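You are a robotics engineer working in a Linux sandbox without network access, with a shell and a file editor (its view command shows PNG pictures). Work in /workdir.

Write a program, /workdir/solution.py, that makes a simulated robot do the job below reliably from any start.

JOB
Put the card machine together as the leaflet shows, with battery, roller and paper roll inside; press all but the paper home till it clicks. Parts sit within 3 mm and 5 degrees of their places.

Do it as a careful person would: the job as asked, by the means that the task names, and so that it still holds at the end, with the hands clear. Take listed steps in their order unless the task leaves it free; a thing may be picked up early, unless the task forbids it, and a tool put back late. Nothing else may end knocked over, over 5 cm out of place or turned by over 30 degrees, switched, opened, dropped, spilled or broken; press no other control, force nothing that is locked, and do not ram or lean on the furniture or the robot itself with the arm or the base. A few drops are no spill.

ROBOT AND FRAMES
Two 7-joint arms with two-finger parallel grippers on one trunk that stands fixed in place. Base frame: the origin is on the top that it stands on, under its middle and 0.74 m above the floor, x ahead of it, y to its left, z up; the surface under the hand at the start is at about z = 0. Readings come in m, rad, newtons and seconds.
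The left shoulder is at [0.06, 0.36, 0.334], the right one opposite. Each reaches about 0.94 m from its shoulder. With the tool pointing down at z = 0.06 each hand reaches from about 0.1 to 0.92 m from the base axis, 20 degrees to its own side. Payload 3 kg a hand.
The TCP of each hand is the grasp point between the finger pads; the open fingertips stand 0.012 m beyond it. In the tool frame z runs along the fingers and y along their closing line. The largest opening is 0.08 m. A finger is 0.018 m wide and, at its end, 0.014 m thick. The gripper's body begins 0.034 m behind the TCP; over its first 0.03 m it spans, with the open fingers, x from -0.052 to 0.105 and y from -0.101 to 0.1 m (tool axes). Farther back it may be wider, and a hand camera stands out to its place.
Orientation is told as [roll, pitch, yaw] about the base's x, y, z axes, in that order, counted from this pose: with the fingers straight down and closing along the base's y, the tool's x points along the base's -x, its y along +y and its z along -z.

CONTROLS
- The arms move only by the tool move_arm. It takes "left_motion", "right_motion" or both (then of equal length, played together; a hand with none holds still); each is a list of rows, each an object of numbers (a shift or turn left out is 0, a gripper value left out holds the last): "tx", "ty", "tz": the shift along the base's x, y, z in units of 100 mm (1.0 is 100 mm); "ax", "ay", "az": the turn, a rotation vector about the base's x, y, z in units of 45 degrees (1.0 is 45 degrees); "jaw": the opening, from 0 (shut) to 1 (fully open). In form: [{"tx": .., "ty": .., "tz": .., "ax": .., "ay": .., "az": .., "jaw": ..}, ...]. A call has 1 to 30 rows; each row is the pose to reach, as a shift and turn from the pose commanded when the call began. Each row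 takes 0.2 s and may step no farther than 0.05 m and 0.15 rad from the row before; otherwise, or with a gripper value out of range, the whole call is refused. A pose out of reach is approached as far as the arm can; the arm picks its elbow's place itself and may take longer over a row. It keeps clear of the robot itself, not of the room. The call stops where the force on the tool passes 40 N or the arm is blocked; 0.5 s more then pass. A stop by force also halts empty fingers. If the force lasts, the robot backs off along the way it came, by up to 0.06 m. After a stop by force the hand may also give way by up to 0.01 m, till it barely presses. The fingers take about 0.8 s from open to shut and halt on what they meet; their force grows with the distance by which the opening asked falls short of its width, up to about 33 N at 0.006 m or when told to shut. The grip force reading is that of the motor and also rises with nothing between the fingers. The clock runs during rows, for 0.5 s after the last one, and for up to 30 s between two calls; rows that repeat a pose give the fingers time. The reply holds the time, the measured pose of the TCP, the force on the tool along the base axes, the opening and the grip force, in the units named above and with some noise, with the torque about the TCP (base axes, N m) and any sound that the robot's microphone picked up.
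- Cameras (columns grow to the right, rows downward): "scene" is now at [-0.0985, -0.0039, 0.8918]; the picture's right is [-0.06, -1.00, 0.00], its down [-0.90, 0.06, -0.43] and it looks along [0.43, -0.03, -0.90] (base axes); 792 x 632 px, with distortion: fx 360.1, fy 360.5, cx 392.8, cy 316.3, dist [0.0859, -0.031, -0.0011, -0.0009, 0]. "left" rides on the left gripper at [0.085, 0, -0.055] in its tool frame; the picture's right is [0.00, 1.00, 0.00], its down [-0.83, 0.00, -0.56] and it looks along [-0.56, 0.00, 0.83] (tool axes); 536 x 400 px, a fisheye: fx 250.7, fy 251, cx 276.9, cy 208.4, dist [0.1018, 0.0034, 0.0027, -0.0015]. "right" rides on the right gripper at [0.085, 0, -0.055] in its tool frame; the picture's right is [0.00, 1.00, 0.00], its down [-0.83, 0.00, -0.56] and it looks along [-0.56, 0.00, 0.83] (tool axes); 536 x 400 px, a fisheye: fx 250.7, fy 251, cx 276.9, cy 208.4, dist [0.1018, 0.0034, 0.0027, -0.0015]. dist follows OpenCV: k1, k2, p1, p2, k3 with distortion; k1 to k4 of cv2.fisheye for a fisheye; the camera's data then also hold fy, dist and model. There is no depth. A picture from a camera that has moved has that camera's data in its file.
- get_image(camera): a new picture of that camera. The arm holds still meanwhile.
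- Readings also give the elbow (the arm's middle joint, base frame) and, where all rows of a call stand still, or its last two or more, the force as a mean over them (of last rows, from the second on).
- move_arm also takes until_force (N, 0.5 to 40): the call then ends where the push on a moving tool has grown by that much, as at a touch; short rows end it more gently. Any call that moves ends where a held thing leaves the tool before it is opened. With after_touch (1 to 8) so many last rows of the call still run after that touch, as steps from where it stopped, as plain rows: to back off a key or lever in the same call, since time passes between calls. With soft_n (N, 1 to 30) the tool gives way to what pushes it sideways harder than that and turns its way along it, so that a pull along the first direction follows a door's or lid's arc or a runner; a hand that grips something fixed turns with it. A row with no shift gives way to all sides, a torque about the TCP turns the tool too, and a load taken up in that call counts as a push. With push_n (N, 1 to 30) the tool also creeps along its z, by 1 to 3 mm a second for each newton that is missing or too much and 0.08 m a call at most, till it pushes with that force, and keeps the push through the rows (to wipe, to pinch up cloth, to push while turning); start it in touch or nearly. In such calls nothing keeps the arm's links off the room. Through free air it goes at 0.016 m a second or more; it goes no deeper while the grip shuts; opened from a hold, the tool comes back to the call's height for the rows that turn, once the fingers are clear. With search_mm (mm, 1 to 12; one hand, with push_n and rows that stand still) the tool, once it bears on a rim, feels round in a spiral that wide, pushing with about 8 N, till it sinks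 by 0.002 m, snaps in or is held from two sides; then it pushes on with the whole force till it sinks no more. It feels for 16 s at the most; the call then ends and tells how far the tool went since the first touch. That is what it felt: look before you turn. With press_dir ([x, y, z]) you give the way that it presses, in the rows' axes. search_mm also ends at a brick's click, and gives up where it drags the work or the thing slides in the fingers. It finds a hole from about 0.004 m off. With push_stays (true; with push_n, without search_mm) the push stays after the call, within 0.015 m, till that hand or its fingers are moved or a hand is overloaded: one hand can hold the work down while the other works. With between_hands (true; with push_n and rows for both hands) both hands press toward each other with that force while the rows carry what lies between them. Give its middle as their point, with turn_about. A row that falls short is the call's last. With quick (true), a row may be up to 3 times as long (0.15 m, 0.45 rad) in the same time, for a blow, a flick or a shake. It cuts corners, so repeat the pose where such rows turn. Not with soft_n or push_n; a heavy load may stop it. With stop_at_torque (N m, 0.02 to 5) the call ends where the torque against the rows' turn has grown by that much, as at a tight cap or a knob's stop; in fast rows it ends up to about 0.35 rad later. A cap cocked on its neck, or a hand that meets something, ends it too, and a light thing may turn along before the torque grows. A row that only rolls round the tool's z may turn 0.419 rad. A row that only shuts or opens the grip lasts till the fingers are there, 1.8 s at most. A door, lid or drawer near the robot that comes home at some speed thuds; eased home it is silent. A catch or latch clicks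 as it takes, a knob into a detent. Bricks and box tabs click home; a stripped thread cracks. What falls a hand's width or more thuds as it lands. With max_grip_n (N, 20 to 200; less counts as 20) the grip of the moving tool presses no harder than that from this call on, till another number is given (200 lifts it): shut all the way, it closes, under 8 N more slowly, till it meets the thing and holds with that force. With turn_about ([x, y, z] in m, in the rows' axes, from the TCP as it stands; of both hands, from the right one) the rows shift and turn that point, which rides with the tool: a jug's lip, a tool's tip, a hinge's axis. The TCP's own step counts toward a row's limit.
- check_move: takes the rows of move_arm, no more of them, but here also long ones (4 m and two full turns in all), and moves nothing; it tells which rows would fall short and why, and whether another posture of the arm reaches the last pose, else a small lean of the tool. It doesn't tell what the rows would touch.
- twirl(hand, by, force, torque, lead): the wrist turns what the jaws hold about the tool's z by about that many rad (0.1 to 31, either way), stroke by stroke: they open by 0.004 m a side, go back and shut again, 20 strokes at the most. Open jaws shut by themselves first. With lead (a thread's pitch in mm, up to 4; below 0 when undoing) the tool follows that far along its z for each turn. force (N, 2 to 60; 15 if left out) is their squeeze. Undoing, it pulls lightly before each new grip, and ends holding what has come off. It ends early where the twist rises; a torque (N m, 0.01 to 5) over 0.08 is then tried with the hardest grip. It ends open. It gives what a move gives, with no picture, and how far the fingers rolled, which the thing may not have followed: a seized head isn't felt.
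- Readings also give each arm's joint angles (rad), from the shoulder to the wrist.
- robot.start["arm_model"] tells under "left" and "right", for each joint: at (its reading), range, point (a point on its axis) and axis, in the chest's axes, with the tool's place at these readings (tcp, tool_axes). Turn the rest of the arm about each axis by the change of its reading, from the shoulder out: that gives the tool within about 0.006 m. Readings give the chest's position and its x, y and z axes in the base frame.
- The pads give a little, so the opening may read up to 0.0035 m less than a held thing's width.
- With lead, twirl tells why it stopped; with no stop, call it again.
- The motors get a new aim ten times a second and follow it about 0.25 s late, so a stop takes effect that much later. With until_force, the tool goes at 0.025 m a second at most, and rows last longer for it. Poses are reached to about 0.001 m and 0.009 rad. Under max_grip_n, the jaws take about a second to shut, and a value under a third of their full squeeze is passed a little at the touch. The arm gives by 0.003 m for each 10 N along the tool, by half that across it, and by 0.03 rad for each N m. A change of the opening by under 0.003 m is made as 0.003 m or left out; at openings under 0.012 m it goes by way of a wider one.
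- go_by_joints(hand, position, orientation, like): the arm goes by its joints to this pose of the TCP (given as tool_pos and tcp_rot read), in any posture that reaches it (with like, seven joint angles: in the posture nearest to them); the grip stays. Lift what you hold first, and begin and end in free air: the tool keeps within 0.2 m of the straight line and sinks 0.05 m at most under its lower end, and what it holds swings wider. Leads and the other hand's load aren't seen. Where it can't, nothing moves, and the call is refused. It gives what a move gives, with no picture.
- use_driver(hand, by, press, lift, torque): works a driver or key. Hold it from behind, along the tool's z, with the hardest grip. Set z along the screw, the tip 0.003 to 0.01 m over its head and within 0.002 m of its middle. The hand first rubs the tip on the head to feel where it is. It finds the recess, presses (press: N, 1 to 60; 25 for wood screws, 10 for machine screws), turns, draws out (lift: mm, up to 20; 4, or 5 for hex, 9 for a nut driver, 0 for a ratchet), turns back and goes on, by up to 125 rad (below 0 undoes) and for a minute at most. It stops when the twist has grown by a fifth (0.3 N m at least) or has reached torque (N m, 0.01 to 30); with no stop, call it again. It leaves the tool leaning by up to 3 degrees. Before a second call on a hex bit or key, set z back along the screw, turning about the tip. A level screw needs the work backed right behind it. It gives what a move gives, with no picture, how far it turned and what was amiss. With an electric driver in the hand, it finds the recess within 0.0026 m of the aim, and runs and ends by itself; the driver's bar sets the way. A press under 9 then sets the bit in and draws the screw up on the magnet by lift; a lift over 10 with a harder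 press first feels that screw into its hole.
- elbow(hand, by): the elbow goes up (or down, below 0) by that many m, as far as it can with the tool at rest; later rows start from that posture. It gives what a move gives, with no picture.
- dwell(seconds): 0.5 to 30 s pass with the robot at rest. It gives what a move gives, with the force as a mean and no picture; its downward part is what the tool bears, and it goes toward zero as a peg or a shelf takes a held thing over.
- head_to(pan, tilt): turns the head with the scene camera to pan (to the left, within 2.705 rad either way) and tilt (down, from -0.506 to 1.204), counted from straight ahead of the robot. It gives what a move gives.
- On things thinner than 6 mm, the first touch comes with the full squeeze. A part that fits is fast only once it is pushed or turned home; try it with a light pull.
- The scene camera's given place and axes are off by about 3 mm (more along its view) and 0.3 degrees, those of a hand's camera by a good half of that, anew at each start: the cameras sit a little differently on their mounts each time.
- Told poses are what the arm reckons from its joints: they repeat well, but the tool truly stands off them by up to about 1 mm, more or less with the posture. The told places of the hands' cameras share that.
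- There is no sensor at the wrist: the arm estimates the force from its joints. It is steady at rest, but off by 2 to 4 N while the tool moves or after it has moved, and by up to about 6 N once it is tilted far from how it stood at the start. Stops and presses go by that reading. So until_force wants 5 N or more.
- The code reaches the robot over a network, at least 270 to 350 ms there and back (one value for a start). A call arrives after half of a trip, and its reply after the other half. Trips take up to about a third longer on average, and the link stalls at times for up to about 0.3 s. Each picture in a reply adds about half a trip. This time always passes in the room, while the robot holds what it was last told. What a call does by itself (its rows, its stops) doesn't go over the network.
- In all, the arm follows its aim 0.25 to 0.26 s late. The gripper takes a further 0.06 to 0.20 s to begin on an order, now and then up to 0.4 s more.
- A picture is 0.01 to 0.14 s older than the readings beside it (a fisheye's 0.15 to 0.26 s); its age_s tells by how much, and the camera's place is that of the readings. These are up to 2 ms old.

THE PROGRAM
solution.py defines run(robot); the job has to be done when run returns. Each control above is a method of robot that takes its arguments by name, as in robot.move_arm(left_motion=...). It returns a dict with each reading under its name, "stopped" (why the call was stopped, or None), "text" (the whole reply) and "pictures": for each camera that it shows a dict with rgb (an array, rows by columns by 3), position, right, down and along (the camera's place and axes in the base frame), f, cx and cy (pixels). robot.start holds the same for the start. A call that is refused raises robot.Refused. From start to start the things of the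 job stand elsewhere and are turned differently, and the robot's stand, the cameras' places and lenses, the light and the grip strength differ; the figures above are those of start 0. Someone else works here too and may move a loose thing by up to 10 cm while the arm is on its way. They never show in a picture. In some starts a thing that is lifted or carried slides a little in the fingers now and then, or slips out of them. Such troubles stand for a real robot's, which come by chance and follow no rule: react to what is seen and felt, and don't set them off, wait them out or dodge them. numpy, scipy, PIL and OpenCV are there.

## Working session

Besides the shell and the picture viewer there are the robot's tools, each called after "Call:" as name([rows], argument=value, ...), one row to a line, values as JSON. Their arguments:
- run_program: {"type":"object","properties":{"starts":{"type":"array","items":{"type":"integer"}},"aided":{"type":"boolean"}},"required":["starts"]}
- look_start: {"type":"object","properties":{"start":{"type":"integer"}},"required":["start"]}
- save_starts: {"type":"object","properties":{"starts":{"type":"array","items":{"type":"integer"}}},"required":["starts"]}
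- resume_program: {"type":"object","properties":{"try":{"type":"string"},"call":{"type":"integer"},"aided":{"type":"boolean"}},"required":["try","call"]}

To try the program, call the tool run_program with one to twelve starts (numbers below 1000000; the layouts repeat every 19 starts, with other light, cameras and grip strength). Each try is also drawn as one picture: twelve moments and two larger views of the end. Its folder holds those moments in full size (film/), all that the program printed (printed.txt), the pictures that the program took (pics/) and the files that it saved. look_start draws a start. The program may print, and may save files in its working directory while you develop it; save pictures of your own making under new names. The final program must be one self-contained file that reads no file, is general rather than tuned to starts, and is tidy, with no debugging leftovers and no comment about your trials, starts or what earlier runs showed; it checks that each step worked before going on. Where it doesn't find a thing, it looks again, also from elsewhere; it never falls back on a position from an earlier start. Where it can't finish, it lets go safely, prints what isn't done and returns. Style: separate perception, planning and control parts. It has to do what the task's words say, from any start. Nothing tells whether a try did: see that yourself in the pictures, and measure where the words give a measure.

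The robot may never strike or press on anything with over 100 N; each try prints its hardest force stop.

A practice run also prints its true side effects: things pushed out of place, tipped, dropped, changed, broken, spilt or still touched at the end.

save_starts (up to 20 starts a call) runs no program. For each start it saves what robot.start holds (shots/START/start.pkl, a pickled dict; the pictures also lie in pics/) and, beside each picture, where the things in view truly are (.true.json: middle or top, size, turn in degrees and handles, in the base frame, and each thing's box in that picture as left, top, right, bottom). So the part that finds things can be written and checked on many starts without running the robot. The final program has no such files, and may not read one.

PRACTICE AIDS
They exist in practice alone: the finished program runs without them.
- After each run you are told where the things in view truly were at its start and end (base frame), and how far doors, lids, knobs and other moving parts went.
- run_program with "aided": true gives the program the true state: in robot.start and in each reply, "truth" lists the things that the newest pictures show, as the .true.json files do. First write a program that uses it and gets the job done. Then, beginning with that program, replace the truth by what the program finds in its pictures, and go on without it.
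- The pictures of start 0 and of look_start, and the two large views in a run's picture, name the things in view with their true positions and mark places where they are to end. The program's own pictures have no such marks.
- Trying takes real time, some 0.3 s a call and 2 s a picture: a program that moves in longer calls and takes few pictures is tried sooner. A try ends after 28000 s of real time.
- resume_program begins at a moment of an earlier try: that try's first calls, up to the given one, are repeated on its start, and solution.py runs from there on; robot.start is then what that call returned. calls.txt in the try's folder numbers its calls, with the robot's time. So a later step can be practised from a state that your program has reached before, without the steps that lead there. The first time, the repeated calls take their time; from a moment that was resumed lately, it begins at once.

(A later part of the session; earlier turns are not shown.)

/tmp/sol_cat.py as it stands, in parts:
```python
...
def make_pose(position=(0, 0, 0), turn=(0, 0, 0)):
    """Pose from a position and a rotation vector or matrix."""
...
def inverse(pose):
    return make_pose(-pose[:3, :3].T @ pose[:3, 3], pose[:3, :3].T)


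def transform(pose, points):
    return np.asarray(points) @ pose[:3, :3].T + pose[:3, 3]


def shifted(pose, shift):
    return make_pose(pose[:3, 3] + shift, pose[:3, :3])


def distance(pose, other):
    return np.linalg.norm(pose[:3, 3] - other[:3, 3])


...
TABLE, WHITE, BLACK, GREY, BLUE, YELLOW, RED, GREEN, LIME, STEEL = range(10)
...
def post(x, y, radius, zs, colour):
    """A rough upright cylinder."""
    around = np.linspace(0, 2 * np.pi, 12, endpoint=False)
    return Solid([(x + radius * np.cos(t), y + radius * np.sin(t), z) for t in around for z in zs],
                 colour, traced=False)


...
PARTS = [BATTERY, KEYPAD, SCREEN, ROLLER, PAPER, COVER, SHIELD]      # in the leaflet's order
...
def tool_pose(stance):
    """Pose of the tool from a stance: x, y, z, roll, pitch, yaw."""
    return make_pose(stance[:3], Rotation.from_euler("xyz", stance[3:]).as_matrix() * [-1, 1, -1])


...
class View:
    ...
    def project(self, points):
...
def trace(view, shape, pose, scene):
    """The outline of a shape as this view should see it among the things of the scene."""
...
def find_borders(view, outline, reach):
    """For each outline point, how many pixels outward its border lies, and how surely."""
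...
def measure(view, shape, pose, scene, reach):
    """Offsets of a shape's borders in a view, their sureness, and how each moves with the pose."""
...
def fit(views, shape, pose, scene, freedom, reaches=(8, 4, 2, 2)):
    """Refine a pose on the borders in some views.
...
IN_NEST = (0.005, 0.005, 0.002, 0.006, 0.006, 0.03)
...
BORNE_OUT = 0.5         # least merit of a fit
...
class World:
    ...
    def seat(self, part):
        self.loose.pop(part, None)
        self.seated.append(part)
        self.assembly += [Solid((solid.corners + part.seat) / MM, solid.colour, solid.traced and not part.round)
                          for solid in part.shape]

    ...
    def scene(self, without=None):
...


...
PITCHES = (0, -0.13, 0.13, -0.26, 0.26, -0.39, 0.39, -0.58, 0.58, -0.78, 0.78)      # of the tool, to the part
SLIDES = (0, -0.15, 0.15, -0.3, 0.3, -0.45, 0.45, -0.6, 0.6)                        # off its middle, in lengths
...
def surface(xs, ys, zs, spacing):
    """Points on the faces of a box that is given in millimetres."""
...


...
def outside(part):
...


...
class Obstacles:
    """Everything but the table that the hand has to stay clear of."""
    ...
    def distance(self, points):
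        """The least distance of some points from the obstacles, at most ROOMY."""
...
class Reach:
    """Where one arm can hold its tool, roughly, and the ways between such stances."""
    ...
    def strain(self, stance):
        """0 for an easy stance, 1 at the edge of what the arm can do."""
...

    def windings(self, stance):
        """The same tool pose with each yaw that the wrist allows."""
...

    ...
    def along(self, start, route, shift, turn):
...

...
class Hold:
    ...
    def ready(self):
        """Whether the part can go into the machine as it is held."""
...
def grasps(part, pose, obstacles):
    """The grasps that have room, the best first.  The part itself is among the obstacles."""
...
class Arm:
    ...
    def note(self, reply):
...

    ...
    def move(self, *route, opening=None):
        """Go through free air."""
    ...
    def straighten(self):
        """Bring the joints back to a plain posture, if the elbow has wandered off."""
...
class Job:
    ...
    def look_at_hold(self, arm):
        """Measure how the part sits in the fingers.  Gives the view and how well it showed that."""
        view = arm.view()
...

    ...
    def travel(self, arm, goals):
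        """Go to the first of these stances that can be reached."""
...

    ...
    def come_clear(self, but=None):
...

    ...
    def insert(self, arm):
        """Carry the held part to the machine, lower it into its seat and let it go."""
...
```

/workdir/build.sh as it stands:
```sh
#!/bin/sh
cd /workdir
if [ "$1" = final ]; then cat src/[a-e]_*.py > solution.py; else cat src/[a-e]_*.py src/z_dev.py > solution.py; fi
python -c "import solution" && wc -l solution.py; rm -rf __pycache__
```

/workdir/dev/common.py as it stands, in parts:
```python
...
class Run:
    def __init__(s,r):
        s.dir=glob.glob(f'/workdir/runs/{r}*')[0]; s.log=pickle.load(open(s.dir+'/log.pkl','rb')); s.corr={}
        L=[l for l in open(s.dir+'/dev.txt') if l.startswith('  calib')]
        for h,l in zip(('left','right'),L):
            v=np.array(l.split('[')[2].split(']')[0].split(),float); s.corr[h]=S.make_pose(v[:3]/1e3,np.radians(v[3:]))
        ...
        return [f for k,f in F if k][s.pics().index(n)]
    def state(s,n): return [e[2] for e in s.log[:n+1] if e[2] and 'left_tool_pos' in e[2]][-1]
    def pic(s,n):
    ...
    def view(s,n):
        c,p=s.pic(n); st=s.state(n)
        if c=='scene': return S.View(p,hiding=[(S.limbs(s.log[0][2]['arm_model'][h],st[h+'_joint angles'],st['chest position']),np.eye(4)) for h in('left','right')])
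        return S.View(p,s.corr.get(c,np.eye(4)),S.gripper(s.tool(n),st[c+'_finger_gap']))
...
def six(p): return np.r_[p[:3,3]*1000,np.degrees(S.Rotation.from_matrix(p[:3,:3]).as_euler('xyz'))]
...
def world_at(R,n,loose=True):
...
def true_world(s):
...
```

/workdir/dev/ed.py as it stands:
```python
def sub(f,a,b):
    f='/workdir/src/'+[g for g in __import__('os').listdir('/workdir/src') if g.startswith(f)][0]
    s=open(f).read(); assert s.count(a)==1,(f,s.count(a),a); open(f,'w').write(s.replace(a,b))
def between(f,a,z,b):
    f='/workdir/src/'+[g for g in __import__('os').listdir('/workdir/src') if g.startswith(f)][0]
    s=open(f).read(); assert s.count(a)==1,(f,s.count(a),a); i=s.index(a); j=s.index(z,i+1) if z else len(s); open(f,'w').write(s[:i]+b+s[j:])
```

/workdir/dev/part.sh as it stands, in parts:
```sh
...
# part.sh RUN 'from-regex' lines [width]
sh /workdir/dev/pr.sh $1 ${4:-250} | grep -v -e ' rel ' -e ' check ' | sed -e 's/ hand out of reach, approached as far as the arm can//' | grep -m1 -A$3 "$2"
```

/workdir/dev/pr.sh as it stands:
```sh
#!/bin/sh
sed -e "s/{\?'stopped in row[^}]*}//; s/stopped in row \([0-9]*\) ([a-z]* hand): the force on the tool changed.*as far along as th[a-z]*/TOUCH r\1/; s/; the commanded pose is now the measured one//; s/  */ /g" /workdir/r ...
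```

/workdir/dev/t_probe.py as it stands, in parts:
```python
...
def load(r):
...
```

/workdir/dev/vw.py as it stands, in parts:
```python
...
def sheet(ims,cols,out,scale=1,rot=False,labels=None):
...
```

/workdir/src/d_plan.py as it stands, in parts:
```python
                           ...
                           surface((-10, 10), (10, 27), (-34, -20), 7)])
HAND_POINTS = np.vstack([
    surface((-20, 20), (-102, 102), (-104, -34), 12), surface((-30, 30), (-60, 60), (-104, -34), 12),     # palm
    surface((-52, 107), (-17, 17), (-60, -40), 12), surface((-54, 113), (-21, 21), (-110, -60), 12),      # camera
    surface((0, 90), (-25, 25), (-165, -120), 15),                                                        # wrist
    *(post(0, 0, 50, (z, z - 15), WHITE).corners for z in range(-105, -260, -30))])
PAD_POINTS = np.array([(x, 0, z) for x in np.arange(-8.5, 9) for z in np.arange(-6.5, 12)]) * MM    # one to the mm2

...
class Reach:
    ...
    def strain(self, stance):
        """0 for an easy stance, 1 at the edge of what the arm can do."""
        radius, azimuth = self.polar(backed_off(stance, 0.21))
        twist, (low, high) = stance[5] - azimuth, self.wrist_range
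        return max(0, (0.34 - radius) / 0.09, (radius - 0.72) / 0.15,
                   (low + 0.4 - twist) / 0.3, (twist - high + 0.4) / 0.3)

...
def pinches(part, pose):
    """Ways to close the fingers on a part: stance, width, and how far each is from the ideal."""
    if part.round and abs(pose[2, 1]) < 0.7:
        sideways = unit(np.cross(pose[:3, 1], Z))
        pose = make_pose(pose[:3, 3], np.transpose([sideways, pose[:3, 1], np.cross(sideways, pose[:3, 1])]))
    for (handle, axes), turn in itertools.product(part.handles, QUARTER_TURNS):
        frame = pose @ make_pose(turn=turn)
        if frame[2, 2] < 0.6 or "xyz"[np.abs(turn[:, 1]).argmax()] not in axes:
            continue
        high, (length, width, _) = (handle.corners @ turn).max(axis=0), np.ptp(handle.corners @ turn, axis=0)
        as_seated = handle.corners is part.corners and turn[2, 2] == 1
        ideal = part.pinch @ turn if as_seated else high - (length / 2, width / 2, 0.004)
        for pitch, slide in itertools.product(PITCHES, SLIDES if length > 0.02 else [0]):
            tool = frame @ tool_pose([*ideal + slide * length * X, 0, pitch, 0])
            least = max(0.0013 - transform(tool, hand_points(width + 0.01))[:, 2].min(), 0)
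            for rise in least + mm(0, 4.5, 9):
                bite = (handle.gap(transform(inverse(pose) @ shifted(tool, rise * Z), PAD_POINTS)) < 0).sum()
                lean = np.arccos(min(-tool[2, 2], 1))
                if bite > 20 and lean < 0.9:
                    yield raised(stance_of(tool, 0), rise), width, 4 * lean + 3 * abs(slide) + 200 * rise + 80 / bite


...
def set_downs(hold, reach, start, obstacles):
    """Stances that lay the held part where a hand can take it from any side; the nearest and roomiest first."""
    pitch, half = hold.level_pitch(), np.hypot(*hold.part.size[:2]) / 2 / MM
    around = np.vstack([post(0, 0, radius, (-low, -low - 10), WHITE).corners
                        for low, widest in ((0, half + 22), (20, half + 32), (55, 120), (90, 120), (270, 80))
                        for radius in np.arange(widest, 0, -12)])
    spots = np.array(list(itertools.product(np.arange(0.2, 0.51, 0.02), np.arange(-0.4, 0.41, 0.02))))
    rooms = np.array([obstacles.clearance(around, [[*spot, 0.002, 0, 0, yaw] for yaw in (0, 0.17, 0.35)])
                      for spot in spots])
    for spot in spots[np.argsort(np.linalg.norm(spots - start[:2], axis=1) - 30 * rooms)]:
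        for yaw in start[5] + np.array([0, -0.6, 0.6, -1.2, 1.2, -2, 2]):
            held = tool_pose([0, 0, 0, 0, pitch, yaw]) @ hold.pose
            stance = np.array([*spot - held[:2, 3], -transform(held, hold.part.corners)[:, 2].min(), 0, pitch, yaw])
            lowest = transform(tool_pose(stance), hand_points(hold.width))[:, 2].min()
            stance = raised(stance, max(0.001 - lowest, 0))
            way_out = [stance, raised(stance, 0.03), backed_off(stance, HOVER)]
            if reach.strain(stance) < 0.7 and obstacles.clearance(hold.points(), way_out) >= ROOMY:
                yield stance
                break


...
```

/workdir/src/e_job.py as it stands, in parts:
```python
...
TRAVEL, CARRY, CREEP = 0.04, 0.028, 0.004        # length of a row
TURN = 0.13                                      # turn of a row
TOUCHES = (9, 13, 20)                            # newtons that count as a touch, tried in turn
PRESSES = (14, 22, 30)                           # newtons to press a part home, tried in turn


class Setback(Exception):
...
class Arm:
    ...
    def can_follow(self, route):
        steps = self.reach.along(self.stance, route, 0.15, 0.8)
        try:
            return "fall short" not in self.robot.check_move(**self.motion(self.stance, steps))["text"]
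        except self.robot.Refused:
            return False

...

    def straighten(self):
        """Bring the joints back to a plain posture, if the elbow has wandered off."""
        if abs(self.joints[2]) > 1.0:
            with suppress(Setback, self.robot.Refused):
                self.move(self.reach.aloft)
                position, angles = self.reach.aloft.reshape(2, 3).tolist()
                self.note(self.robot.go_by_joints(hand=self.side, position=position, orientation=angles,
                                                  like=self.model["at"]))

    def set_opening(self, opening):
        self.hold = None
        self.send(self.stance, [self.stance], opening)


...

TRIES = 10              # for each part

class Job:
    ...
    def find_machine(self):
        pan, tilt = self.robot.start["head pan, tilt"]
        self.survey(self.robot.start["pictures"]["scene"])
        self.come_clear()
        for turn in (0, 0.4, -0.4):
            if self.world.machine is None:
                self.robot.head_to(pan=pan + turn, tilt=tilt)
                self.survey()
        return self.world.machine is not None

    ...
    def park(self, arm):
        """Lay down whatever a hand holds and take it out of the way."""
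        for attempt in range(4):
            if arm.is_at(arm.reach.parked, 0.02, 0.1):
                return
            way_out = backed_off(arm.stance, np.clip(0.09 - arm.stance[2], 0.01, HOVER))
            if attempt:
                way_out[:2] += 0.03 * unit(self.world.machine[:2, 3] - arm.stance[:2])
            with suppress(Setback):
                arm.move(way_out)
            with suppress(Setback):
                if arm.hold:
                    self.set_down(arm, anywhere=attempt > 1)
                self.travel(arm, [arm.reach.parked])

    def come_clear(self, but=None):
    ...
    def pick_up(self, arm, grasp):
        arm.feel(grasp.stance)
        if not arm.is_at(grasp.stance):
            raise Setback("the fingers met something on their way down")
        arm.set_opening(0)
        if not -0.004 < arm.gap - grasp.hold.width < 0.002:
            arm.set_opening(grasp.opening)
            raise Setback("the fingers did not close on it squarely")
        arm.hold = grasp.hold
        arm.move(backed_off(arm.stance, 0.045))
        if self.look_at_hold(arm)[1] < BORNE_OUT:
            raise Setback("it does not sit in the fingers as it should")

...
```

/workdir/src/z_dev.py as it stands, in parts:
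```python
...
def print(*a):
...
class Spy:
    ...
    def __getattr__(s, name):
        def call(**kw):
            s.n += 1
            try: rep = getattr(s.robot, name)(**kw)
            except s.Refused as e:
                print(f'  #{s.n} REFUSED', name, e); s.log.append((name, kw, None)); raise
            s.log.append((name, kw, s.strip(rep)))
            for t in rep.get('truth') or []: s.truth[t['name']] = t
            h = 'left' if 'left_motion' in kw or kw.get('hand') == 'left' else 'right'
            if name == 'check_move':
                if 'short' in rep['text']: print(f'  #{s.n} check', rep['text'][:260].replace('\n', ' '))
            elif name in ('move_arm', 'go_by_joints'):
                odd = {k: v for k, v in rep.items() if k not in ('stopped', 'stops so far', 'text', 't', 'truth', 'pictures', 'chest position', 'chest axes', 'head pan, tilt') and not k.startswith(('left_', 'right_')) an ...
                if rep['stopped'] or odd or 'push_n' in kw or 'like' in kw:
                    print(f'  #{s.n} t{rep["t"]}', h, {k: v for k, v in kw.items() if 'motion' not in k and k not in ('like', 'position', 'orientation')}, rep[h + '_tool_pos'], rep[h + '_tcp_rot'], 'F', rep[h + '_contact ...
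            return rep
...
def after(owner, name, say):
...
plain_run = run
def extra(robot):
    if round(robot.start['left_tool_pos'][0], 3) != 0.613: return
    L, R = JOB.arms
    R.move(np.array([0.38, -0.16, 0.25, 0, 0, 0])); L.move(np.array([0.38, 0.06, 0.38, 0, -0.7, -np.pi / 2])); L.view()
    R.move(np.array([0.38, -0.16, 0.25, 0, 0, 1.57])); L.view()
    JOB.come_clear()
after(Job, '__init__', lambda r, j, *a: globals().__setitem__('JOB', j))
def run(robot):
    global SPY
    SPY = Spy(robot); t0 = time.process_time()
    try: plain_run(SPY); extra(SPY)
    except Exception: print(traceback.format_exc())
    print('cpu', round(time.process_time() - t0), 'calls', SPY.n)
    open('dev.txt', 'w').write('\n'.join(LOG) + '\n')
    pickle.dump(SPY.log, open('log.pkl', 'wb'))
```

```bash
cd /workdir/dev && cat > /tmp/e1.py <<'EOF'
import sys; sys.path.insert(0,'/workdir/dev')
from ed import *
sub('d','''        for pitch, slide in itertools.product(PITCHES, SLIDES if length > 0.02 else [0]):
            tool = frame @ tool_pose([*ideal + slide * length * X, 0, pitch, 0])''','''        for pitch, slide in itertools.product(PITCHES, SLIDES):
            tool = frame @ tool_pose([*ideal + slide * max(length, 0.015) * X, 0, pitch, 0])''')
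sub('d','(0.34 - radius) / 0.09','(0.36 - radius) / 0.11')
sub('d','if reach.strain(stance) < 0.7 and','if reach.strain(stance) < 0.4 and')
between('d','HAND_POINTS = np.vstack([','PAD_POINTS','''HAND_POINTS = np.vstack([
    surface((-20, 20), (-102, 102), (-104, -34), 12), surface((-30, 30), (-60, 60), (-104, -34), 12),     # palm
    surface((-52, 75), (-18, 18), (-60, -40), 12), surface((-54, 112), (-20, 20), (-95, -48), 12),        # camera
    *(post(0, 0, 88, (z, z - 15), WHITE).corners for z in (-112, -140)),                                  # wrist
    *(post(0, 0, 50, (z, z - 15), WHITE).corners for z in range(-105, -260, -30))])
''')
sub('e','self.reach.along(self.stance, route, 0.15, 0.8)\n','self.reach.along(self.stance, route, 0.1, 0.5)\n')
between('e','    def straighten(self):','    def set_opening','''    def fold(self):
        """Go from aloft to the parking place by the joints, so that the elbow does not wander off over time."""
        position, angles = self.reach.parked.reshape(2, 3).tolist()
        try:
            self.note(self.robot.go_by_joints(hand=self.side, position=position, orientation=angles, like=ELBOW_UP))
        except self.robot.Refused:
            self.move(self.reach.parked)

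''')
sub('e','''                self.travel(arm, [arm.reach.parked])
''','''                self.travel(arm, [arm.reach.aloft])
                arm.fold()
''')
sub('e','''                self.come_clear()
                for arm in self.arms:
                    arm.straighten()
''','')
sub('e','''PRESSES = (14, 22, 30)                           # newtons to press a part home, tried in turn
''','''PRESSES = (14, 22, 30)                           # newtons to press a part home, tried in turn
ELBOW_UP = [-0.6, -0.5, -0.3, 2.5, -0.15, 1.15, 0.1]        # the joints of a parked arm
''')
sub('e','''        if self.look_at_hold(arm)[1] < BORNE_OUT:''','''        if self.look_at_hold(arm)[1] < BORNE_OUT and arm.hold.ready():''')
EOF
python /tmp/e1.py; cat t_why.py; grep -h -i "moved\|someone" /workdir/runs/01*/printed.txt | head; ls /workdir/runs | tail -30; ls /workdir/runs/011_start4
```

```text
from common import *
from sol import *
st,w=true_world(int(sys.argv[1]))
for part in PARTS:
    if part.name[:3] in sys.argv[2:]:
        names=['leaflet','machine','rest']+[p.name[:5] for p in w.loose]+['m0','m1','bracket','pole']+['foot','shoulder']*2
        ob=Obstacles(w.scene()); th=ob.things; L=[]
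        for stance,width,cost in pinches(part,w.loose[part]):
            r=[]
            for t in th: ob.things=[t]; r.append(ob.clearance(hand_points(min(width+.008,.08)),[backed_off(stance,b) for b in (0,.02,.045,HOVER)]))
            L.append((min(r),stance,width,cost,{n:round(x*1e3,1) for n,x in zip(names,r) if x<.0035}))
        L.sort(key=lambda l:-l[0]); print(part.name,len(L))
        for l in L[:7]: print(l[1]*[1e3,1e3,1e3,57.3,57.3,57.3],round(l[2],3),round(l[3],1),{k:float(v) for k,v in l[4].items()})
    w.seat(part)
007_start18
007_start2
007_start3
007_start7
007_start8
008_start10
008_start12
008_start13
008_start14
008_start15
008_start16
008_start17
008_start2
008_start4
008_start5
008_start6
008_start9
009_start11
010_start11
010_start4
010_start5
010_start8
011_start10
011_start11
011_start13
011_start14
011_start15
011_start3
011_start4
011_start5
calls.txt
dev.txt
film
film.png
log.pkl
pics
printed.txt
solution.py
```

```bash
cd /workdir/dev && cat > /tmp/e2.py <<'EOF'
import sys; sys.path.insert(0,'/workdir/dev')
from ed import *
sub('d','''    *(post(0, 0, 88, (z, z - 15), WHITE).corners for z in (-112, -140)),                                  # wrist
''','''    surface((-25, 25), (-88, 88), (-155, -110), 15),                                                      # wrist
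''')
EOF
python /tmp/e2.py; cat > t_moved.py <<'EOF'
from common import *
from sol import *
import os
# what "someone" did in the aided runs
seen=set()
for d in sorted(glob.glob('/workdir/runs/0*')):
    if not os.path.exists(d+'/log.pkl'): continue
    log=pickle.load(open(d+'/log.pkl','rb')); T={}
    for n,e in enumerate(log):
        if not e[2]: continue
        for t in e[2].get('truth') or []:
            o=T.get(t['name'])
            if o and np.linalg.norm(np.subtract(o[1]['centre'],t['centre']))>.01 and abs(o[1]['centre'][2]-t['centre'][2])<.002 and t['centre'][2]<.024 and not o[2]:
                st=[x[2] for x in log[:n+1] if x[2] and 'left_tool_pos' in x[2]]
                dmin=min(np.linalg.norm(np.subtract(s[h+'_tool_pos'],o[1]['centre'])) for s in st for h in('left','right'))
                if dmin>.03: print(d[14:],n,t['name'],o[1]['centre'],o[1]['yaw'],'->',t['centre'],t['yaw'],round(np.linalg.norm(np.subtract(o[1]['centre'],t['centre'])),3))
            T[t['name']]=(n,t,bool(o and (o[2] or t['centre'][2]>.03)))
EOF
python t_moved.py
```

```text
Traceback (most recent call last):
  File "/workdir/dev/t_moved.py", line 10, in <module>
    if not e[2]: continue
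           ~^^^
KeyError: 2
```

```bash
cd /workdir/dev && sed -i "s#    log=pickle.load(open(d+'/log.pkl','rb')); T={}#    log=pickle.load(open(d+'/log.pkl','rb')); T={}\n    if not isinstance(log,list) or not isinstance(log[0],tuple): continue#" t_moved.py && python t_moved.py
```

```text
008_start2 91 card machine screen [0.371, 0.275, 0.01] 44.0 -> [0.343, 0.323, 0.01] 40.0 0.056
011_start3 85 card machine screen [0.442, 0.108, 0.01] -39.0 -> [0.458, 0.17, 0.01] -40.0 0.064
011_start4 118 printer roller [0.138, 0.082, 0.004] 62.0 -> [0.206, 0.043, 0.005] 74.0 0.078
```

```bash
cd /workdir/dev && cat > t_mc.py <<'EOF'
from common import *
from sol import *
import time
rng=np.random.default_rng(int(sys.argv[1])); N=bad=0; t0=time.time(); BAD=[]
for s in range(int(sys.argv[1])%2,19,2):
    st,w=true_world(s); R={h:Reach(st['arm_model'][h]) for h in('left','right')}
    for part in PARTS:
        p0=w.loose[part]; k=0
        while k<3:
            a=rng.uniform(0,6.283); p=shifted(p0@make_pose(turn=rng.uniform(-.26,.26)*Z),rng.uniform(.04,.1)*np.array([np.cos(a),np.sin(a),0]))
            o=Obstacles(w.scene(part)); o.things=o.things[:-4]
            if o.distance(transform(p,outside(part)))<.002 or min(np.hypot(p[0,3]-.06,abs(p[1,3])-.36),9)<.12: continue
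            k+=1; N+=1; w.loose[part]=p
            G=grasps(part,p,Obstacles(w.scene()))
            O=[1 for g in G for h in R for x in R[h].windings(g.stance)]
            if not O: bad+=1; print(s,part.name,six(p).round(),len(G),flush=True); BAD.append((s,PARTS.index(part),p))
        w.seat(part)
print(bad,N,time.time()-t0); pickle.dump(BAD,open(f'/tmp/bad{sys.argv[1]}.pkl','wb'))
EOF
export OMP_NUM_THREADS=1 OPENBLAS_NUM_THREADS=1; (timeout 570 python t_mc.py 0 > /tmp/mc0.txt 2>&1 &) ; timeout 570 python t_mc.py 1 > /tmp/mc1.txt 2>&1; sleep 5; cat /tmp/mc0.txt /tmp/mc1.txt
```

```text
4 roller [100.   9.   4.   0.   0. 147.] 0
10 roller [ 175. -289.    4.    0.    0.  135.] 0
10 roller [ 150. -271.    4.    0.    0.  138.] 0
```

```bash
cd /workdir/dev && cat > /tmp/e3.py <<'EOF'
import sys; sys.path.insert(0,'/workdir/dev')
from ed import *
between('z','def extra(robot):',"after(Job, '__init__'",'')
sub('z','; extra(SPY)','')
sub('z',"if rep['stopped'] or odd or 'push_n' in kw or 'like' in kw:","if rep['stopped'] or odd or 'push_n' in kw:")
sub('e','''        steps = self.reach.along(self.stance, route, 0.1, 0.5)
''','''        steps = self.reach.along(self.stance, route, 0.08, 0.4)
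        if len(steps) > MOST_ROWS:
            steps = self.reach.along(self.stance, route, 0.16, 0.8)
''')
sub('e','''TURN = 0.13 ''','''MOST_ROWS = 30                                   # of a call
TURN = 0.13 ''')
sub('e','''TRIES = 10              # for each part''','''TRIES = 10      # for each part''')
EOF
python /tmp/e3.py; cd ..; ./build.sh
```

```text
1673 solution.py
```

Call:
run_program(starts=[4,10,19,20,21,25,26,27,28,31,35,36], aided=true)

```text
start 4: the program ran to its end; ended at 600 s after 259 calls; force stops 0; side effects: none; picture: runs/012_start4/film.png
truly, at the start (base frame, m): thermal paper roll middle [0.213, -0.272, 0.015], turned 24.0 degrees; card machine battery middle [0.387, 0.294, 0.006], turned 143.0 degrees; card machine keypad middle [0.09, 0.208, 0.011], turned 25.0 degrees; card machine screen middle [0.244, 0.183, 0.01], turned 179.0 degrees; printer roller middle [0.138, 0.082, 0.004], turned 62.0 degrees; printer cover middle [0.477, 0.087, 0.02], turned -29.0 degrees; privacy shield middle [0.472, -0.064, 0.022], turned -64.0 degrees; leaflet middle [0.657, 0.093, 0.133], turned -87.0 degrees; card machine body middle [0.321, 0.05, 0.017], turned -90.0 degrees
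truly, at the end (base frame, m): card machine keypad middle [0.265, 0.05, 0.027], turned -90.0 degrees; card machine screen middle [0.328, 0.05, 0.026], turned -90.0 degrees; printer cover middle [0.384, 0.05, 0.036], turned -90.0 degrees; privacy shield middle [0.269, 0.05, 0.038], turned -90.0 degrees
The card machine is together.
cpu 142 calls 259

start 10: the program ran to its end; ended at 629 s after 258 calls; force stops 0; side effects: none; picture: runs/012_start10/film.png
truly, at the start (base frame, m): thermal paper roll middle [0.138, -0.23, 0.015], turned 25.0 degrees; card machine battery middle [0.288, 0.049, 0.006], turned -90.0 degrees; card machine keypad middle [0.477, -0.04, 0.011], turned -37.0 degrees; card machine screen middle [0.386, 0.112, 0.01], turned -150.0 degrees; printer roller middle [0.211, -0.22, 0.004], turned 43.0 degrees; printer cover middle [0.467, -0.233, 0.02], turned -82.0 degrees; privacy shield middle [0.456, -0.364, 0.022], turned -39.0 degrees; leaflet middle [0.649, -0.233, 0.133], turned -90.0 degrees; card machine body middle [0.321, -0.1, 0.017], turned -90.0 degrees
truly, at the end (base frame, m): thermal paper roll middle [0.391, -0.099, 0.035], turned 90.0 degrees; card machine keypad middle [0.266, -0.1, 0.027], turned -90.0 degrees; card machine screen middle [0.329, -0.1, 0.026], turned -90.0 degrees; printer roller middle [0.367, -0.1, 0.025], turned 90.0 degrees; printer cover middle [0.385, -0.1, 0.036], turned -90.0 degrees; privacy shield middle [0.27, -0.1, 0.038], turned -90.0 degrees; wall charger pack middle [0.398, 0.915, 0.053], turned -87.0 degrees
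The paper roll: there is no clear way.
The privacy shield: it slipped out of the fingers.
The card machine is together.
cpu 172 calls 258

start 19: the program ran to its end; ended at 560 s after 238 calls; force stops 0; side effects: none; picture: runs/012_start19/film.png
truly, at the start (base frame, m): thermal paper roll middle [0.2, -0.23, 0.015], turned 141.0 degrees; card machine battery middle [0.486, -0.025, 0.006], turned 48.0 degrees; card machine keypad middle [0.274, 0.236, 0.011], turned 24.0 degrees; card machine screen middle [0.463, 0.067, 0.01], turned -58.0 degrees; printer roller middle [0.379, 0.098, 0.004], turned -117.0 degrees; printer cover middle [0.303, -0.388, 0.02], turned 79.0 degrees; privacy shield middle [0.456, -0.149, 0.022], turned -89.0 degrees; leaflet middle [0.654, 0.031, 0.133], turned -93.0 degrees; card machine body middle [0.321, -0.05, 0.017], turned -90.0 degrees
truly, at the end (base frame, m): card machine keypad middle [0.265, -0.05, 0.027], turned -90.0 degrees; card machine screen middle [0.328, -0.05, 0.026], turned -90.0 degrees; printer cover middle [0.384, -0.05, 0.036], turned -90.0 degrees; privacy shield middle [0.269, -0.05, 0.038], turned -90.0 degrees
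The card machine is together.
cpu 130 calls 238

start 20: the program ran to its end; ended at 622 s after 253 calls; force stops 0; side effects: none; picture: runs/012_start20/film.png
truly, at the start (base frame, m): thermal paper roll middle [0.376, 0.18, 0.015], turned -158.0 degrees; card machine battery middle [0.438, -0.089, 0.006], turned 121.0 degrees; card machine keypad middle [0.255, 0.184, 0.011], turned -162.0 degrees; card machine screen middle [0.483, 0.214, 0.01], turned 135.0 degrees; printer roller middle [0.473, 0.064, 0.004], turned 113.0 degrees; printer cover middle [0.448, -0.21, 0.02], turned 178.0 degrees; privacy shield middle [0.208, -0.167, 0.022], turned 86.0 degrees; leaflet middle [0.655, 0.083, 0.133], turned -93.0 degrees; card machine body middle [0.321, 0.05, 0.017], turned -90.0 degrees
truly, at the end (base frame, m): card machine keypad middle [0.266, 0.05, 0.027], turned -90.0 degrees; card machine screen middle [0.329, 0.05, 0.026], turned -90.0 degrees; printer cover middle [0.385, 0.05, 0.036], turned -90.0 degrees; privacy shield middle [0.27, 0.05, 0.038], turned -90.0 degrees
The keypad: it slipped out of the fingers.
The card machine is together.
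cpu 169 calls 253

start 21: the program ran to its end; ended at 649 s after 289 calls; force stops 0; side effects: none; picture: runs/012_start21/film.png
truly, at the start (base frame, m): thermal paper roll middle [0.462, 0.023, 0.015], turned 136.0 degrees; card machine battery middle [0.248, 0.262, 0.006], turned 53.0 degrees; card machine keypad middle [0.286, 0.445, 0.011], turned -140.0 degrees; card machine screen middle [0.371, 0.275, 0.01], turned 44.0 degrees; printer roller middle [0.466, -0.082, 0.004], turned -152.0 degrees; printer cover middle [0.411, -0.206, 0.02], turned -93.0 degrees; privacy shield middle [0.269, -0.181, 0.022], turned -172.0 degrees; leaflet middle [0.653, 0.061, 0.133], turned -90.0 degrees; card machine body middle [0.321, 0.1, 0.017], turned -90.0 degrees
truly, at the end (base frame, m): thermal paper roll middle [0.394, 0.101, 0.035], turned 90.0 degrees; card machine keypad middle [0.265, 0.1, 0.027], turned -90.0 degrees; card machine screen middle [0.328, 0.1, 0.026], turned -90.0 degrees; printer roller middle [0.367, 0.1, 0.025], turned -90.0 degrees; printer cover middle [0.384, 0.1, 0.036], turned -90.0 degrees; privacy shield middle [0.269, 0.1, 0.038], turned -90.0 degrees
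The printer cover: it slipped out of the fingers.
The card machine is together.
cpu 169 calls 289

start 25: the program ran to its end; ended at 580 s after 257 calls; force stops 0; side effects: none; picture: runs/012_start25/film.png
truly, at the start (base frame, m): thermal paper roll middle [0.181, -0.062, 0.015], turned -80.0 degrees; card machine battery middle [0.497, 0.028, 0.006], turned -74.0 degrees; card machine keypad middle [0.402, 0.269, 0.011], turned -123.0 degrees; card machine screen middle [0.145, 0.173, 0.01], turned -7.0 degrees; printer roller middle [0.497, -0.075, 0.004], turned -114.0 degrees; printer cover middle [0.385, -0.218, 0.02], turned 31.0 degrees; privacy shield middle [0.188, -0.218, 0.022], turned -106.0 degrees; leaflet middle [0.649, -0.073, 0.133], turned -90.0 degrees
truly, at the end (base frame, m): card machine keypad middle [0.265, 0.05, 0.027], turned -90.0 degrees; card machine screen middle [0.328, 0.05, 0.026], turned -90.0 degrees; printer cover middle [0.384, 0.05, 0.036], turned -90.0 degrees; privacy shield middle [0.269, 0.05, 0.038], turned -90.0 degrees
The printer cover: it could not be lined up with its seat.
The card machine is together.
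cpu 133 calls 257

start 26: the program ran to its end; ended at 694 s after 285 calls; force stops 0; side effects: none; picture: runs/012_start26/film.png
truly, at the start (base frame, m): thermal paper roll middle [0.351, 0.186, 0.015], turned -63.0 degrees; card machine battery middle [0.163, 0.192, 0.006], turned 134.0 degrees; card machine keypad middle [0.265, 0.266, 0.011], turned 97.0 degrees; card machine screen middle [0.499, 0.208, 0.01], turned 17.0 degrees; printer roller middle [0.262, 0.134, 0.008], turned -86.0 degrees; printer cover middle [0.156, -0.06, 0.02], turned 100.0 degrees; privacy shield middle [0.138, -0.184, 0.022], turned -49.0 degrees; leaflet middle [0.663, -0.05, 0.133], turned -89.0 degrees; card machine body middle [0.321, 0.05, 0.017], turned -90.0 degrees
truly, at the end (base frame, m): card machine keypad middle [0.266, 0.05, 0.027], turned -90.0 degrees; card machine screen middle [0.329, 0.05, 0.026], turned -90.0 degrees; printer cover middle [0.385, 0.05, 0.036], turned -90.0 degrees; privacy shield middle [0.27, 0.049, 0.038], turned -90.0 degrees
The card machine is together.
cpu 158 calls 285

start 27: the program ran to its end; ended at 1118 s after 430 calls; force stops 0; side effects: none; picture: runs/012_start27/film.png
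truly, at the start (base frame, m): thermal paper roll middle [0.089, -0.051, 0.015], turned -28.0 degrees; card machine battery middle [0.422, 0.122, 0.006], turned -17.0 degrees; card machine keypad middle [0.272, 0.286, 0.011], turned 134.0 degrees; card machine screen middle [0.397, 0.249, 0.01], turned -36.0 degrees; printer roller middle [0.355, 0.031, 0.004], turned -1.0 degrees; printer cover middle [0.409, -0.211, 0.02], turned -160.0 degrees; privacy shield middle [0.379, -0.11, 0.022], turned -158.0 degrees; leaflet middle [0.594, 0.055, 0.133], turned -82.0 degrees
truly, at the end (base frame, m): thermal paper roll middle [0.343, 0.1, 0.035], turned -90.0 degrees; card machine keypad middle [0.215, 0.101, 0.027], turned -90.0 degrees; card machine screen middle [0.278, 0.101, 0.026], turned -90.0 degrees; printer roller middle [0.317, 0.101, 0.025], turned -90.0 degrees; printer cover middle [0.334, 0.101, 0.036], turned -90.0 degrees; privacy shield middle [0.219, 0.101, 0.038], turned -90.0 degrees
The roller: it would not go home.
The printer cover: it slipped out of the fingers.
The printer cover: it slipped out of the fingers.
The card machine is together.
cpu 344 calls 430

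start 28: the program ran to its end; ended at 595 s after 247 calls; force stops 0; side effects: none; picture: runs/012_start28/film.png
truly, at the start (base frame, m): thermal paper roll middle [0.163, -0.102, 0.015], turned -66.0 degrees; card machine battery middle [0.499, 0.193, 0.006], turned -165.0 degrees; card machine keypad middle [0.323, 0.23, 0.011], turned -177.0 degrees; card machine screen middle [0.401, 0.064, 0.01], turned 167.0 degrees; printer roller middle [0.273, 0.073, 0.004], turned -158.0 degrees; printer cover middle [0.464, -0.173, 0.02], turned -81.0 degrees; privacy shield middle [0.316, -0.311, 0.022], turned -165.0 degrees; leaflet middle [0.646, -0.091, 0.133], turned -92.0 degrees; card machine body middle [0.321, -0.05, 0.017], turned -90.0 degrees
truly, at the end (base frame, m): card machine keypad middle [0.265, -0.05, 0.027], turned -90.0 degrees; card machine screen middle [0.328, -0.05, 0.026], turned -90.0 degrees; printer cover middle [0.384, -0.05, 0.036], turned -90.0 degrees; privacy shield middle [0.269, -0.05, 0.038], turned -90.0 degrees
The keypad: the fingers met something on their way down.
The screen: the fingers did not close on it squarely.
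The card machine is together.
cpu 139 calls 247

start 31: the program ran to its end; ended at 859 s after 339 calls; force stops 0; side effects: none; picture: runs/012_start31/film.png
truly, at the start (base frame, m): thermal paper roll middle [0.445, -0.135, 0.015], turned 99.0 degrees; card machine battery middle [0.344, 0.243, 0.006], turned 74.0 degrees; card machine keypad middle [0.43, 0.091, 0.011], turned 18.0 degrees; card machine screen middle [0.285, 0.138, 0.01], turned 178.0 degrees; printer roller middle [0.526, -0.279, 0.004], turned -45.0 degrees; printer cover middle [0.291, -0.335, 0.02], turned -38.0 degrees; privacy shield middle [0.078, -0.161, 0.022], turned -39.0 degrees; leaflet middle [0.591, 0.065, 0.133], turned -91.0 degrees
truly, at the end (base frame, m): card machine keypad middle [0.214, 0.0, 0.027], turned -90.0 degrees; card machine screen middle [0.277, 0.0, 0.026], turned -90.0 degrees; printer cover middle [0.333, 0.0, 0.036], turned -90.0 degrees; privacy shield middle [0.218, 0.0, 0.038], turned -90.0 degrees
The battery: the fingers did not close on it squarely.
The printer cover: it could not be lined up with its seat.
The privacy shield: it slipped out of the fingers.
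The privacy shield: there is no clear way.
The card machine is together.
cpu 226 calls 339

start 35: the program ran to its end; ended at 591 s after 249 calls; force stops 0; side effects: none; picture: runs/012_start35/film.png
truly, at the start (base frame, m): thermal paper roll middle [0.101, -0.213, 0.015], turned 30.0 degrees; card machine battery middle [0.271, 0.172, 0.006], turned -154.0 degrees; card machine keypad middle [0.232, 0.297, 0.011], turned 166.0 degrees; card machine screen middle [0.379, 0.195, 0.01], turned -1.0 degrees; printer roller middle [0.46, -0.275, 0.004], turned 91.0 degrees; printer cover middle [0.444, 0.042, 0.02], turned -108.0 degrees; privacy shield middle [0.322, -0.244, 0.022], turned 51.0 degrees; leaflet middle [0.611, 0.051, 0.133], turned -91.0 degrees
truly, at the end (base frame, m): card machine keypad middle [0.216, -0.001, 0.027], turned -90.0 degrees; card machine screen middle [0.279, -0.001, 0.026], turned -90.0 degrees; printer cover middle [0.335, -0.001, 0.036], turned -90.0 degrees; privacy shield middle [0.22, -0.001, 0.038], turned -90.0 degrees
The card machine is together.
cpu 129 calls 249

start 36: the program ran to its end; ended at 531 s after 229 calls; force stops 0; side effects: none; picture: runs/012_start36/film.png
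truly, at the start (base frame, m): thermal paper roll middle [0.175, 0.15, 0.015], turned -106.0 degrees; card machine battery middle [0.374, 0.338, 0.006], turned -142.0 degrees; card machine keypad middle [0.195, 0.273, 0.011], turned 79.0 degrees; card machine screen middle [0.466, -0.136, 0.01], turned 176.0 degrees; printer roller middle [0.273, 0.224, 0.004], turned 51.0 degrees; printer cover middle [0.347, -0.216, 0.02], turned 169.0 degrees; privacy shield middle [0.127, -0.151, 0.022], turned -90.0 degrees; leaflet middle [0.618, 0.151, 0.133], turned -105.0 degrees; card machine body middle [0.321, 0.05, 0.017], turned -90.0 degrees
truly, at the end (base frame, m): card machine keypad middle [0.265, 0.05, 0.027], turned -90.0 degrees; card machine screen middle [0.328, 0.05, 0.026], turned -90.0 degrees; printer cover middle [0.384, 0.05, 0.036], turned -90.0 degrees; privacy shield middle [0.269, 0.05, 0.038], turned -90.0 degrees
The card machine is together.
cpu 112 calls 229
```

```bash
cd /workdir/dev && cat > ctx.sh <<'EOF'
#!/bin/sh
# ctx.sh RUN regex before after [width]
sh /workdir/dev/pr.sh $1 ${5:-210} | grep -B$3 -A$4 -e "$2"
EOF
echo 10; sh ctx.sh 012_start10 'no clear way' 12 3; echo 25; sh ctx.sh 012_start25 'lined up' 18 2;  echo 31; sh ctx.sh 012_start31 'lined up' 18 2
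```

```text
10
 rel [ -0.22 -0.43 9.68 0.35 0.06 -179.89] mach [ 0.92 -0.35 0.04 0.12 0.06 0.14]
 rel [-0.92 0.34 0.22 -0.14 -0.01 -0.18] mach [ 0.92 -0.33 -0.22 0.14 0.01 0.18]
 #140 seated [ 0.15 0.38 -0.01 -0.07 -0. -0.09] 0.71 ([0.367, -0.1, 0.024], -180.0, 0)
 #142 t314.4 left {'until_force': 9} [0.3672, -0.1003, 0.0416] [-0.005, 0.002, -3.14] F [0.6, 0.2, 3.1] gap 0.0 TOUCH {'heard': 'snap', 
 rel [-1.03 0.21 0.06 -0.14 -0.01 -0.2 ] mach [ 1.03 -0.21 -0.06 0.14 0.01 0.2 ]
 #145 seated [ 0.17 -0.14 0.04 -0.1 -0. -0.16] 0.81 ([0.367, -0.1, 0.025], -180.0, 0)
The roller is in.
 #151 found cov:0.67@466,-232,-167 pri:0.74@455,-362,50 pap:0.66@140,-230,119
 #152 grasp paper roll left [ 140.29 -229.69 15.4 0. -14.9 -151.03] open 0.040 cost 8.1 legs 3 ([0.138, -0.23, 0.015], 115.0, 0)
 #155 found pap:0.95@138,-230,115
 #156 grasp paper roll left [ 132.66 -217.78 22.53 -0. -33.23 -65.24] open 0.067 cost 5.7 legs 3 ([0.138, -0.23, 0.015], 115.0, 0)
 #158 found cov:1.00@466,-232,-168 pri:1.00@455,-364,50
The paper roll: there is no clear way.
 #165 found cov:0.68@466,-232,-167 pri:0.75@455,-362,49 pap:0.60@140,-229,119
 #166 grasp paper roll left [ 140.41 -229.49 15.4 0. -14.9 -150.77] open 0.040 cost 8.1 legs 3 ([0.138, -0.23, 0.015], 115.0, 0)
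 #169 found pap:0.97@138,-230,115
25
 rel [-0.52 -0.14 0.13 0.25 -0.06 0.36] mach [ 0.52 0.14 -0.13 -0.25 0.06 -0.36]
 #166 seated [ 0.7 0.08 0.53 0.09 0. -0.23] 1.0 ([0.395, 0.05, 0.035], -1.0, 5)
The paper roll is in.
 #171 found cov:0.70@387,-218,121 pri:0.70@188,-218,-16
 #172 grasp printer cover right [ 386.71 -218.5 30. 0. 0. -59.1 ] open 0.080 cost 1.1 legs 3 ([0.385, -0.218, 0.02], 121.0, 0)
 #174 found cov:0.97@385,-219,121 pri:1.00@187,-217,-16
 #175 grasp printer cover right [ 385.25 -218.53 30. -0. 0. -58.73] open 0.080 cost 1.1 legs 3 ([0.385, -0.218, 0.02], 121.0, 0)
 #180 hold [ -0.06 0.13 -9.66 0. -0.33 179.98] 0.96
 #184 hold [ 0.28 0.39 -9.6 0. -0.55 179.95] 0.87
 rel [-3.39 -0.19 48.81 -0.29 -0.34 -0.3 ] mach [ 3.39 0.15 -0.31 -0. 0.01 -0.08]
 #186 hold [ 0.07 0.4 -9.62 0. -0.75 179.93] 0.87
 rel [ 2.46 -0.37 36.39 0.17 -0.19 0.02] mach [ 0.5 0. -0.32 0. 0.02 0.04]
 #188 hold [ 0.06 0.31 -9.76 0. -0.75 179.91] 0.9
 rel [-1.2 0.13 37.25 0.17 -0.2 0.13] mach [ 1.76 0.19 -0.31 0. 0.01 -0.09]
 #190 hold [ 0.07 0.25 -9.31 -0. -0.76 179.89] 0.88
 rel [ 3.03 -0.19 37.07 -0.23 0.33 0.2 ] mach [-0.94 0.1 -0.07 -0. 0. -0.05]
 #192 hold [ 0.04 0.6 -9.6 -0. -0.87 179.86] 0.88
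 rel [-1.89 0.75 37.05 -0.18 -0.19 -0.37] mach [ 0.56 -0.18 -0.15 0. 0.01 0.01]
The printer cover: it could not be lined up with its seat.
 #204 found cov:0.59@320,201,0 pri:0.69@188,-218,-16
 #205 grasp printer cover right [320.1 201.26 30. -0. 0. 0.29] open 0.080 cost 1.1 legs 3 ([0.321, 0.201, 0.02], 0.0, 0)
31
 rel [ 0.17 -0.82 -0.13 0.25 -0.02 0.16] mach [-0.17 0.82 0.13 -0.25 0.02 -0.16]
 #204 seated [-0.21 0.58 0.09 0.06 0. -0.1 ] 0.97 ([0.343, 0.001, 0.035], -180.0, 113)
The paper roll is in.
 #209 found cov:0.62@290,-333,47 pri:0.62@79,-161,51
 #210 grasp printer cover left [ 290.21 -333.05 30. 0. -0. -132.7 ] open 0.080 cost 1.1 legs 4 ([0.291, -0.335, 0.02], 52.0, 0)
 #213 found cov:0.86@292,-335,52 pri:1.00@79,-160,50
 #214 grasp printer cover left [ 291.73 -334.98 30.01 -0. 0. -128. ] open 0.080 cost 1.1 legs 3 ([0.291, -0.335, 0.02], 52.0, 0)
 #219 hold [ -0.3 0.05 -9.8 0. -0.21 180. ] 0.93
 #222 hold [ -0.09 0.32 -9.7 0. -0.47 179.98] 0.93
 rel [-0.59 -1.25 48.98 0.12 -0.27 -0.07] mach [ 0.68 -0.1 -0.68 0. 0.03 0.06]
 #224 hold [ 0.03 0.06 -9.27 0. -0.63 179.98] 0.92
 rel [ 1.28 -0.5 36.59 -0.17 -0.07 -0.03] mach [-0.24 0.16 -0.26 0. 0.01 0.02]
 #226 hold [ -0.02 0.1 -9.28 0. -0.73 179.98] 0.92
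 rel [ 0.43 0.68 37.64 -0.17 -0.16 -0.04] mach [-0.34 -0.06 -0.22 0. 0.01 0.02]
 #228 hold [ -0.02 0.17 -9.29 0. -0.75 179.97] 0.9
 rel [-2.41 0.19 36.81 -0.17 -0.19 -0.01] mach [ 1.49 -0.05 -0.3 0. 0.01 -0.02]
 #230 hold [ 0.04 0.06 -9.58 0. -0.78 179.97] 0.93
 rel [ 1.9 -0.49 36.57 0.41 0.18 0.01] mach [-0.44 -0.06 -0.34 -0. 0.01 -0.04]
The printer cover: it could not be lined up with its seat.
 #242 found cov:0.50@317,159,0 pri:0.61@79,-161,51
 #243 grasp printer cover right [317.2 159.35 30. 0. -0. 0.26] open 0.080 cost 1.1 legs 3 ([0.32, 0.16, 0.02], 0.0, 0)
```

```bash
cd /workdir/dev && cat > t_seat.py <<'EOF'
from common import *
from sol import *
ims=[];lab=[]
for a in sys.argv[1:]:
    if a[0]=='0': R=Run(a); continue
    n=int(a); v=R.view(n); w=world_at(R,n); part=[p for p in PARTS if p not in w.seated][0]
    tool=R.tool(n); held=w.machine@make_pose(part.seat); held[:3,3]=tool[:3,3]-part.pinch
    scene=[(part.shape,held)]
    m=fit([v],w.assembly,w.machine,scene,IN_NEST)
    o=trace(v,w.assembly,m.pose,scene+v.hiding); off,sure=find_borders(v,o,2)
    _,_,J=measure(v,w.assembly,m.pose,scene,2)
    print(n,six(inverse(w.machine)@m.pose),m.merit,m.votes,'x info',((J[:,0]/1e3)**2*sure).sum(), 'y',((J[:,1]/1e3)**2*sure).sum())
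    im=cv2.resize(R.pic(n)[1]['rgb'],None,fx=1.5,fy=1.5,interpolation=cv2.INTER_CUBIC)
    for p,f,s in zip(v.project(o.points),off,sure): cv2.circle(im,tuple(((p+.5)*1.5).astype(int)),1,(0,255,0) if abs(f)<1 and s>.04 else (255,0,255),-1)
    ims.append(im); lab.append(n)
vw.sheet(ims,2,'../v/a.png',scale=1,labels=lab)
EOF
python t_seat.py 012_start25 184 190 012_start31 226 228
```

```text
184 [ 3.39  0.25 -0.3  -0.    0.01 -0.08] 0.6296296296296297 28 x info 22.850448110698906 y 68.7215582082678
190 [-0.94  0.17 -0.07 -0.    0.   -0.05] 0.9065420560747663 87 x info 21.602797221717168 y 74.47465473220153
226 [-0.35 -0.07 -0.2   0.    0.01  0.01] 0.9181818181818182 92 x info 14.420831777788289 y 70.53221244497347
228 [ 1.48 -0.03 -0.28  0.    0.01 -0.02] 0.9122807017543859 94 x info 15.998574729405359 y 75.04818997783784
```

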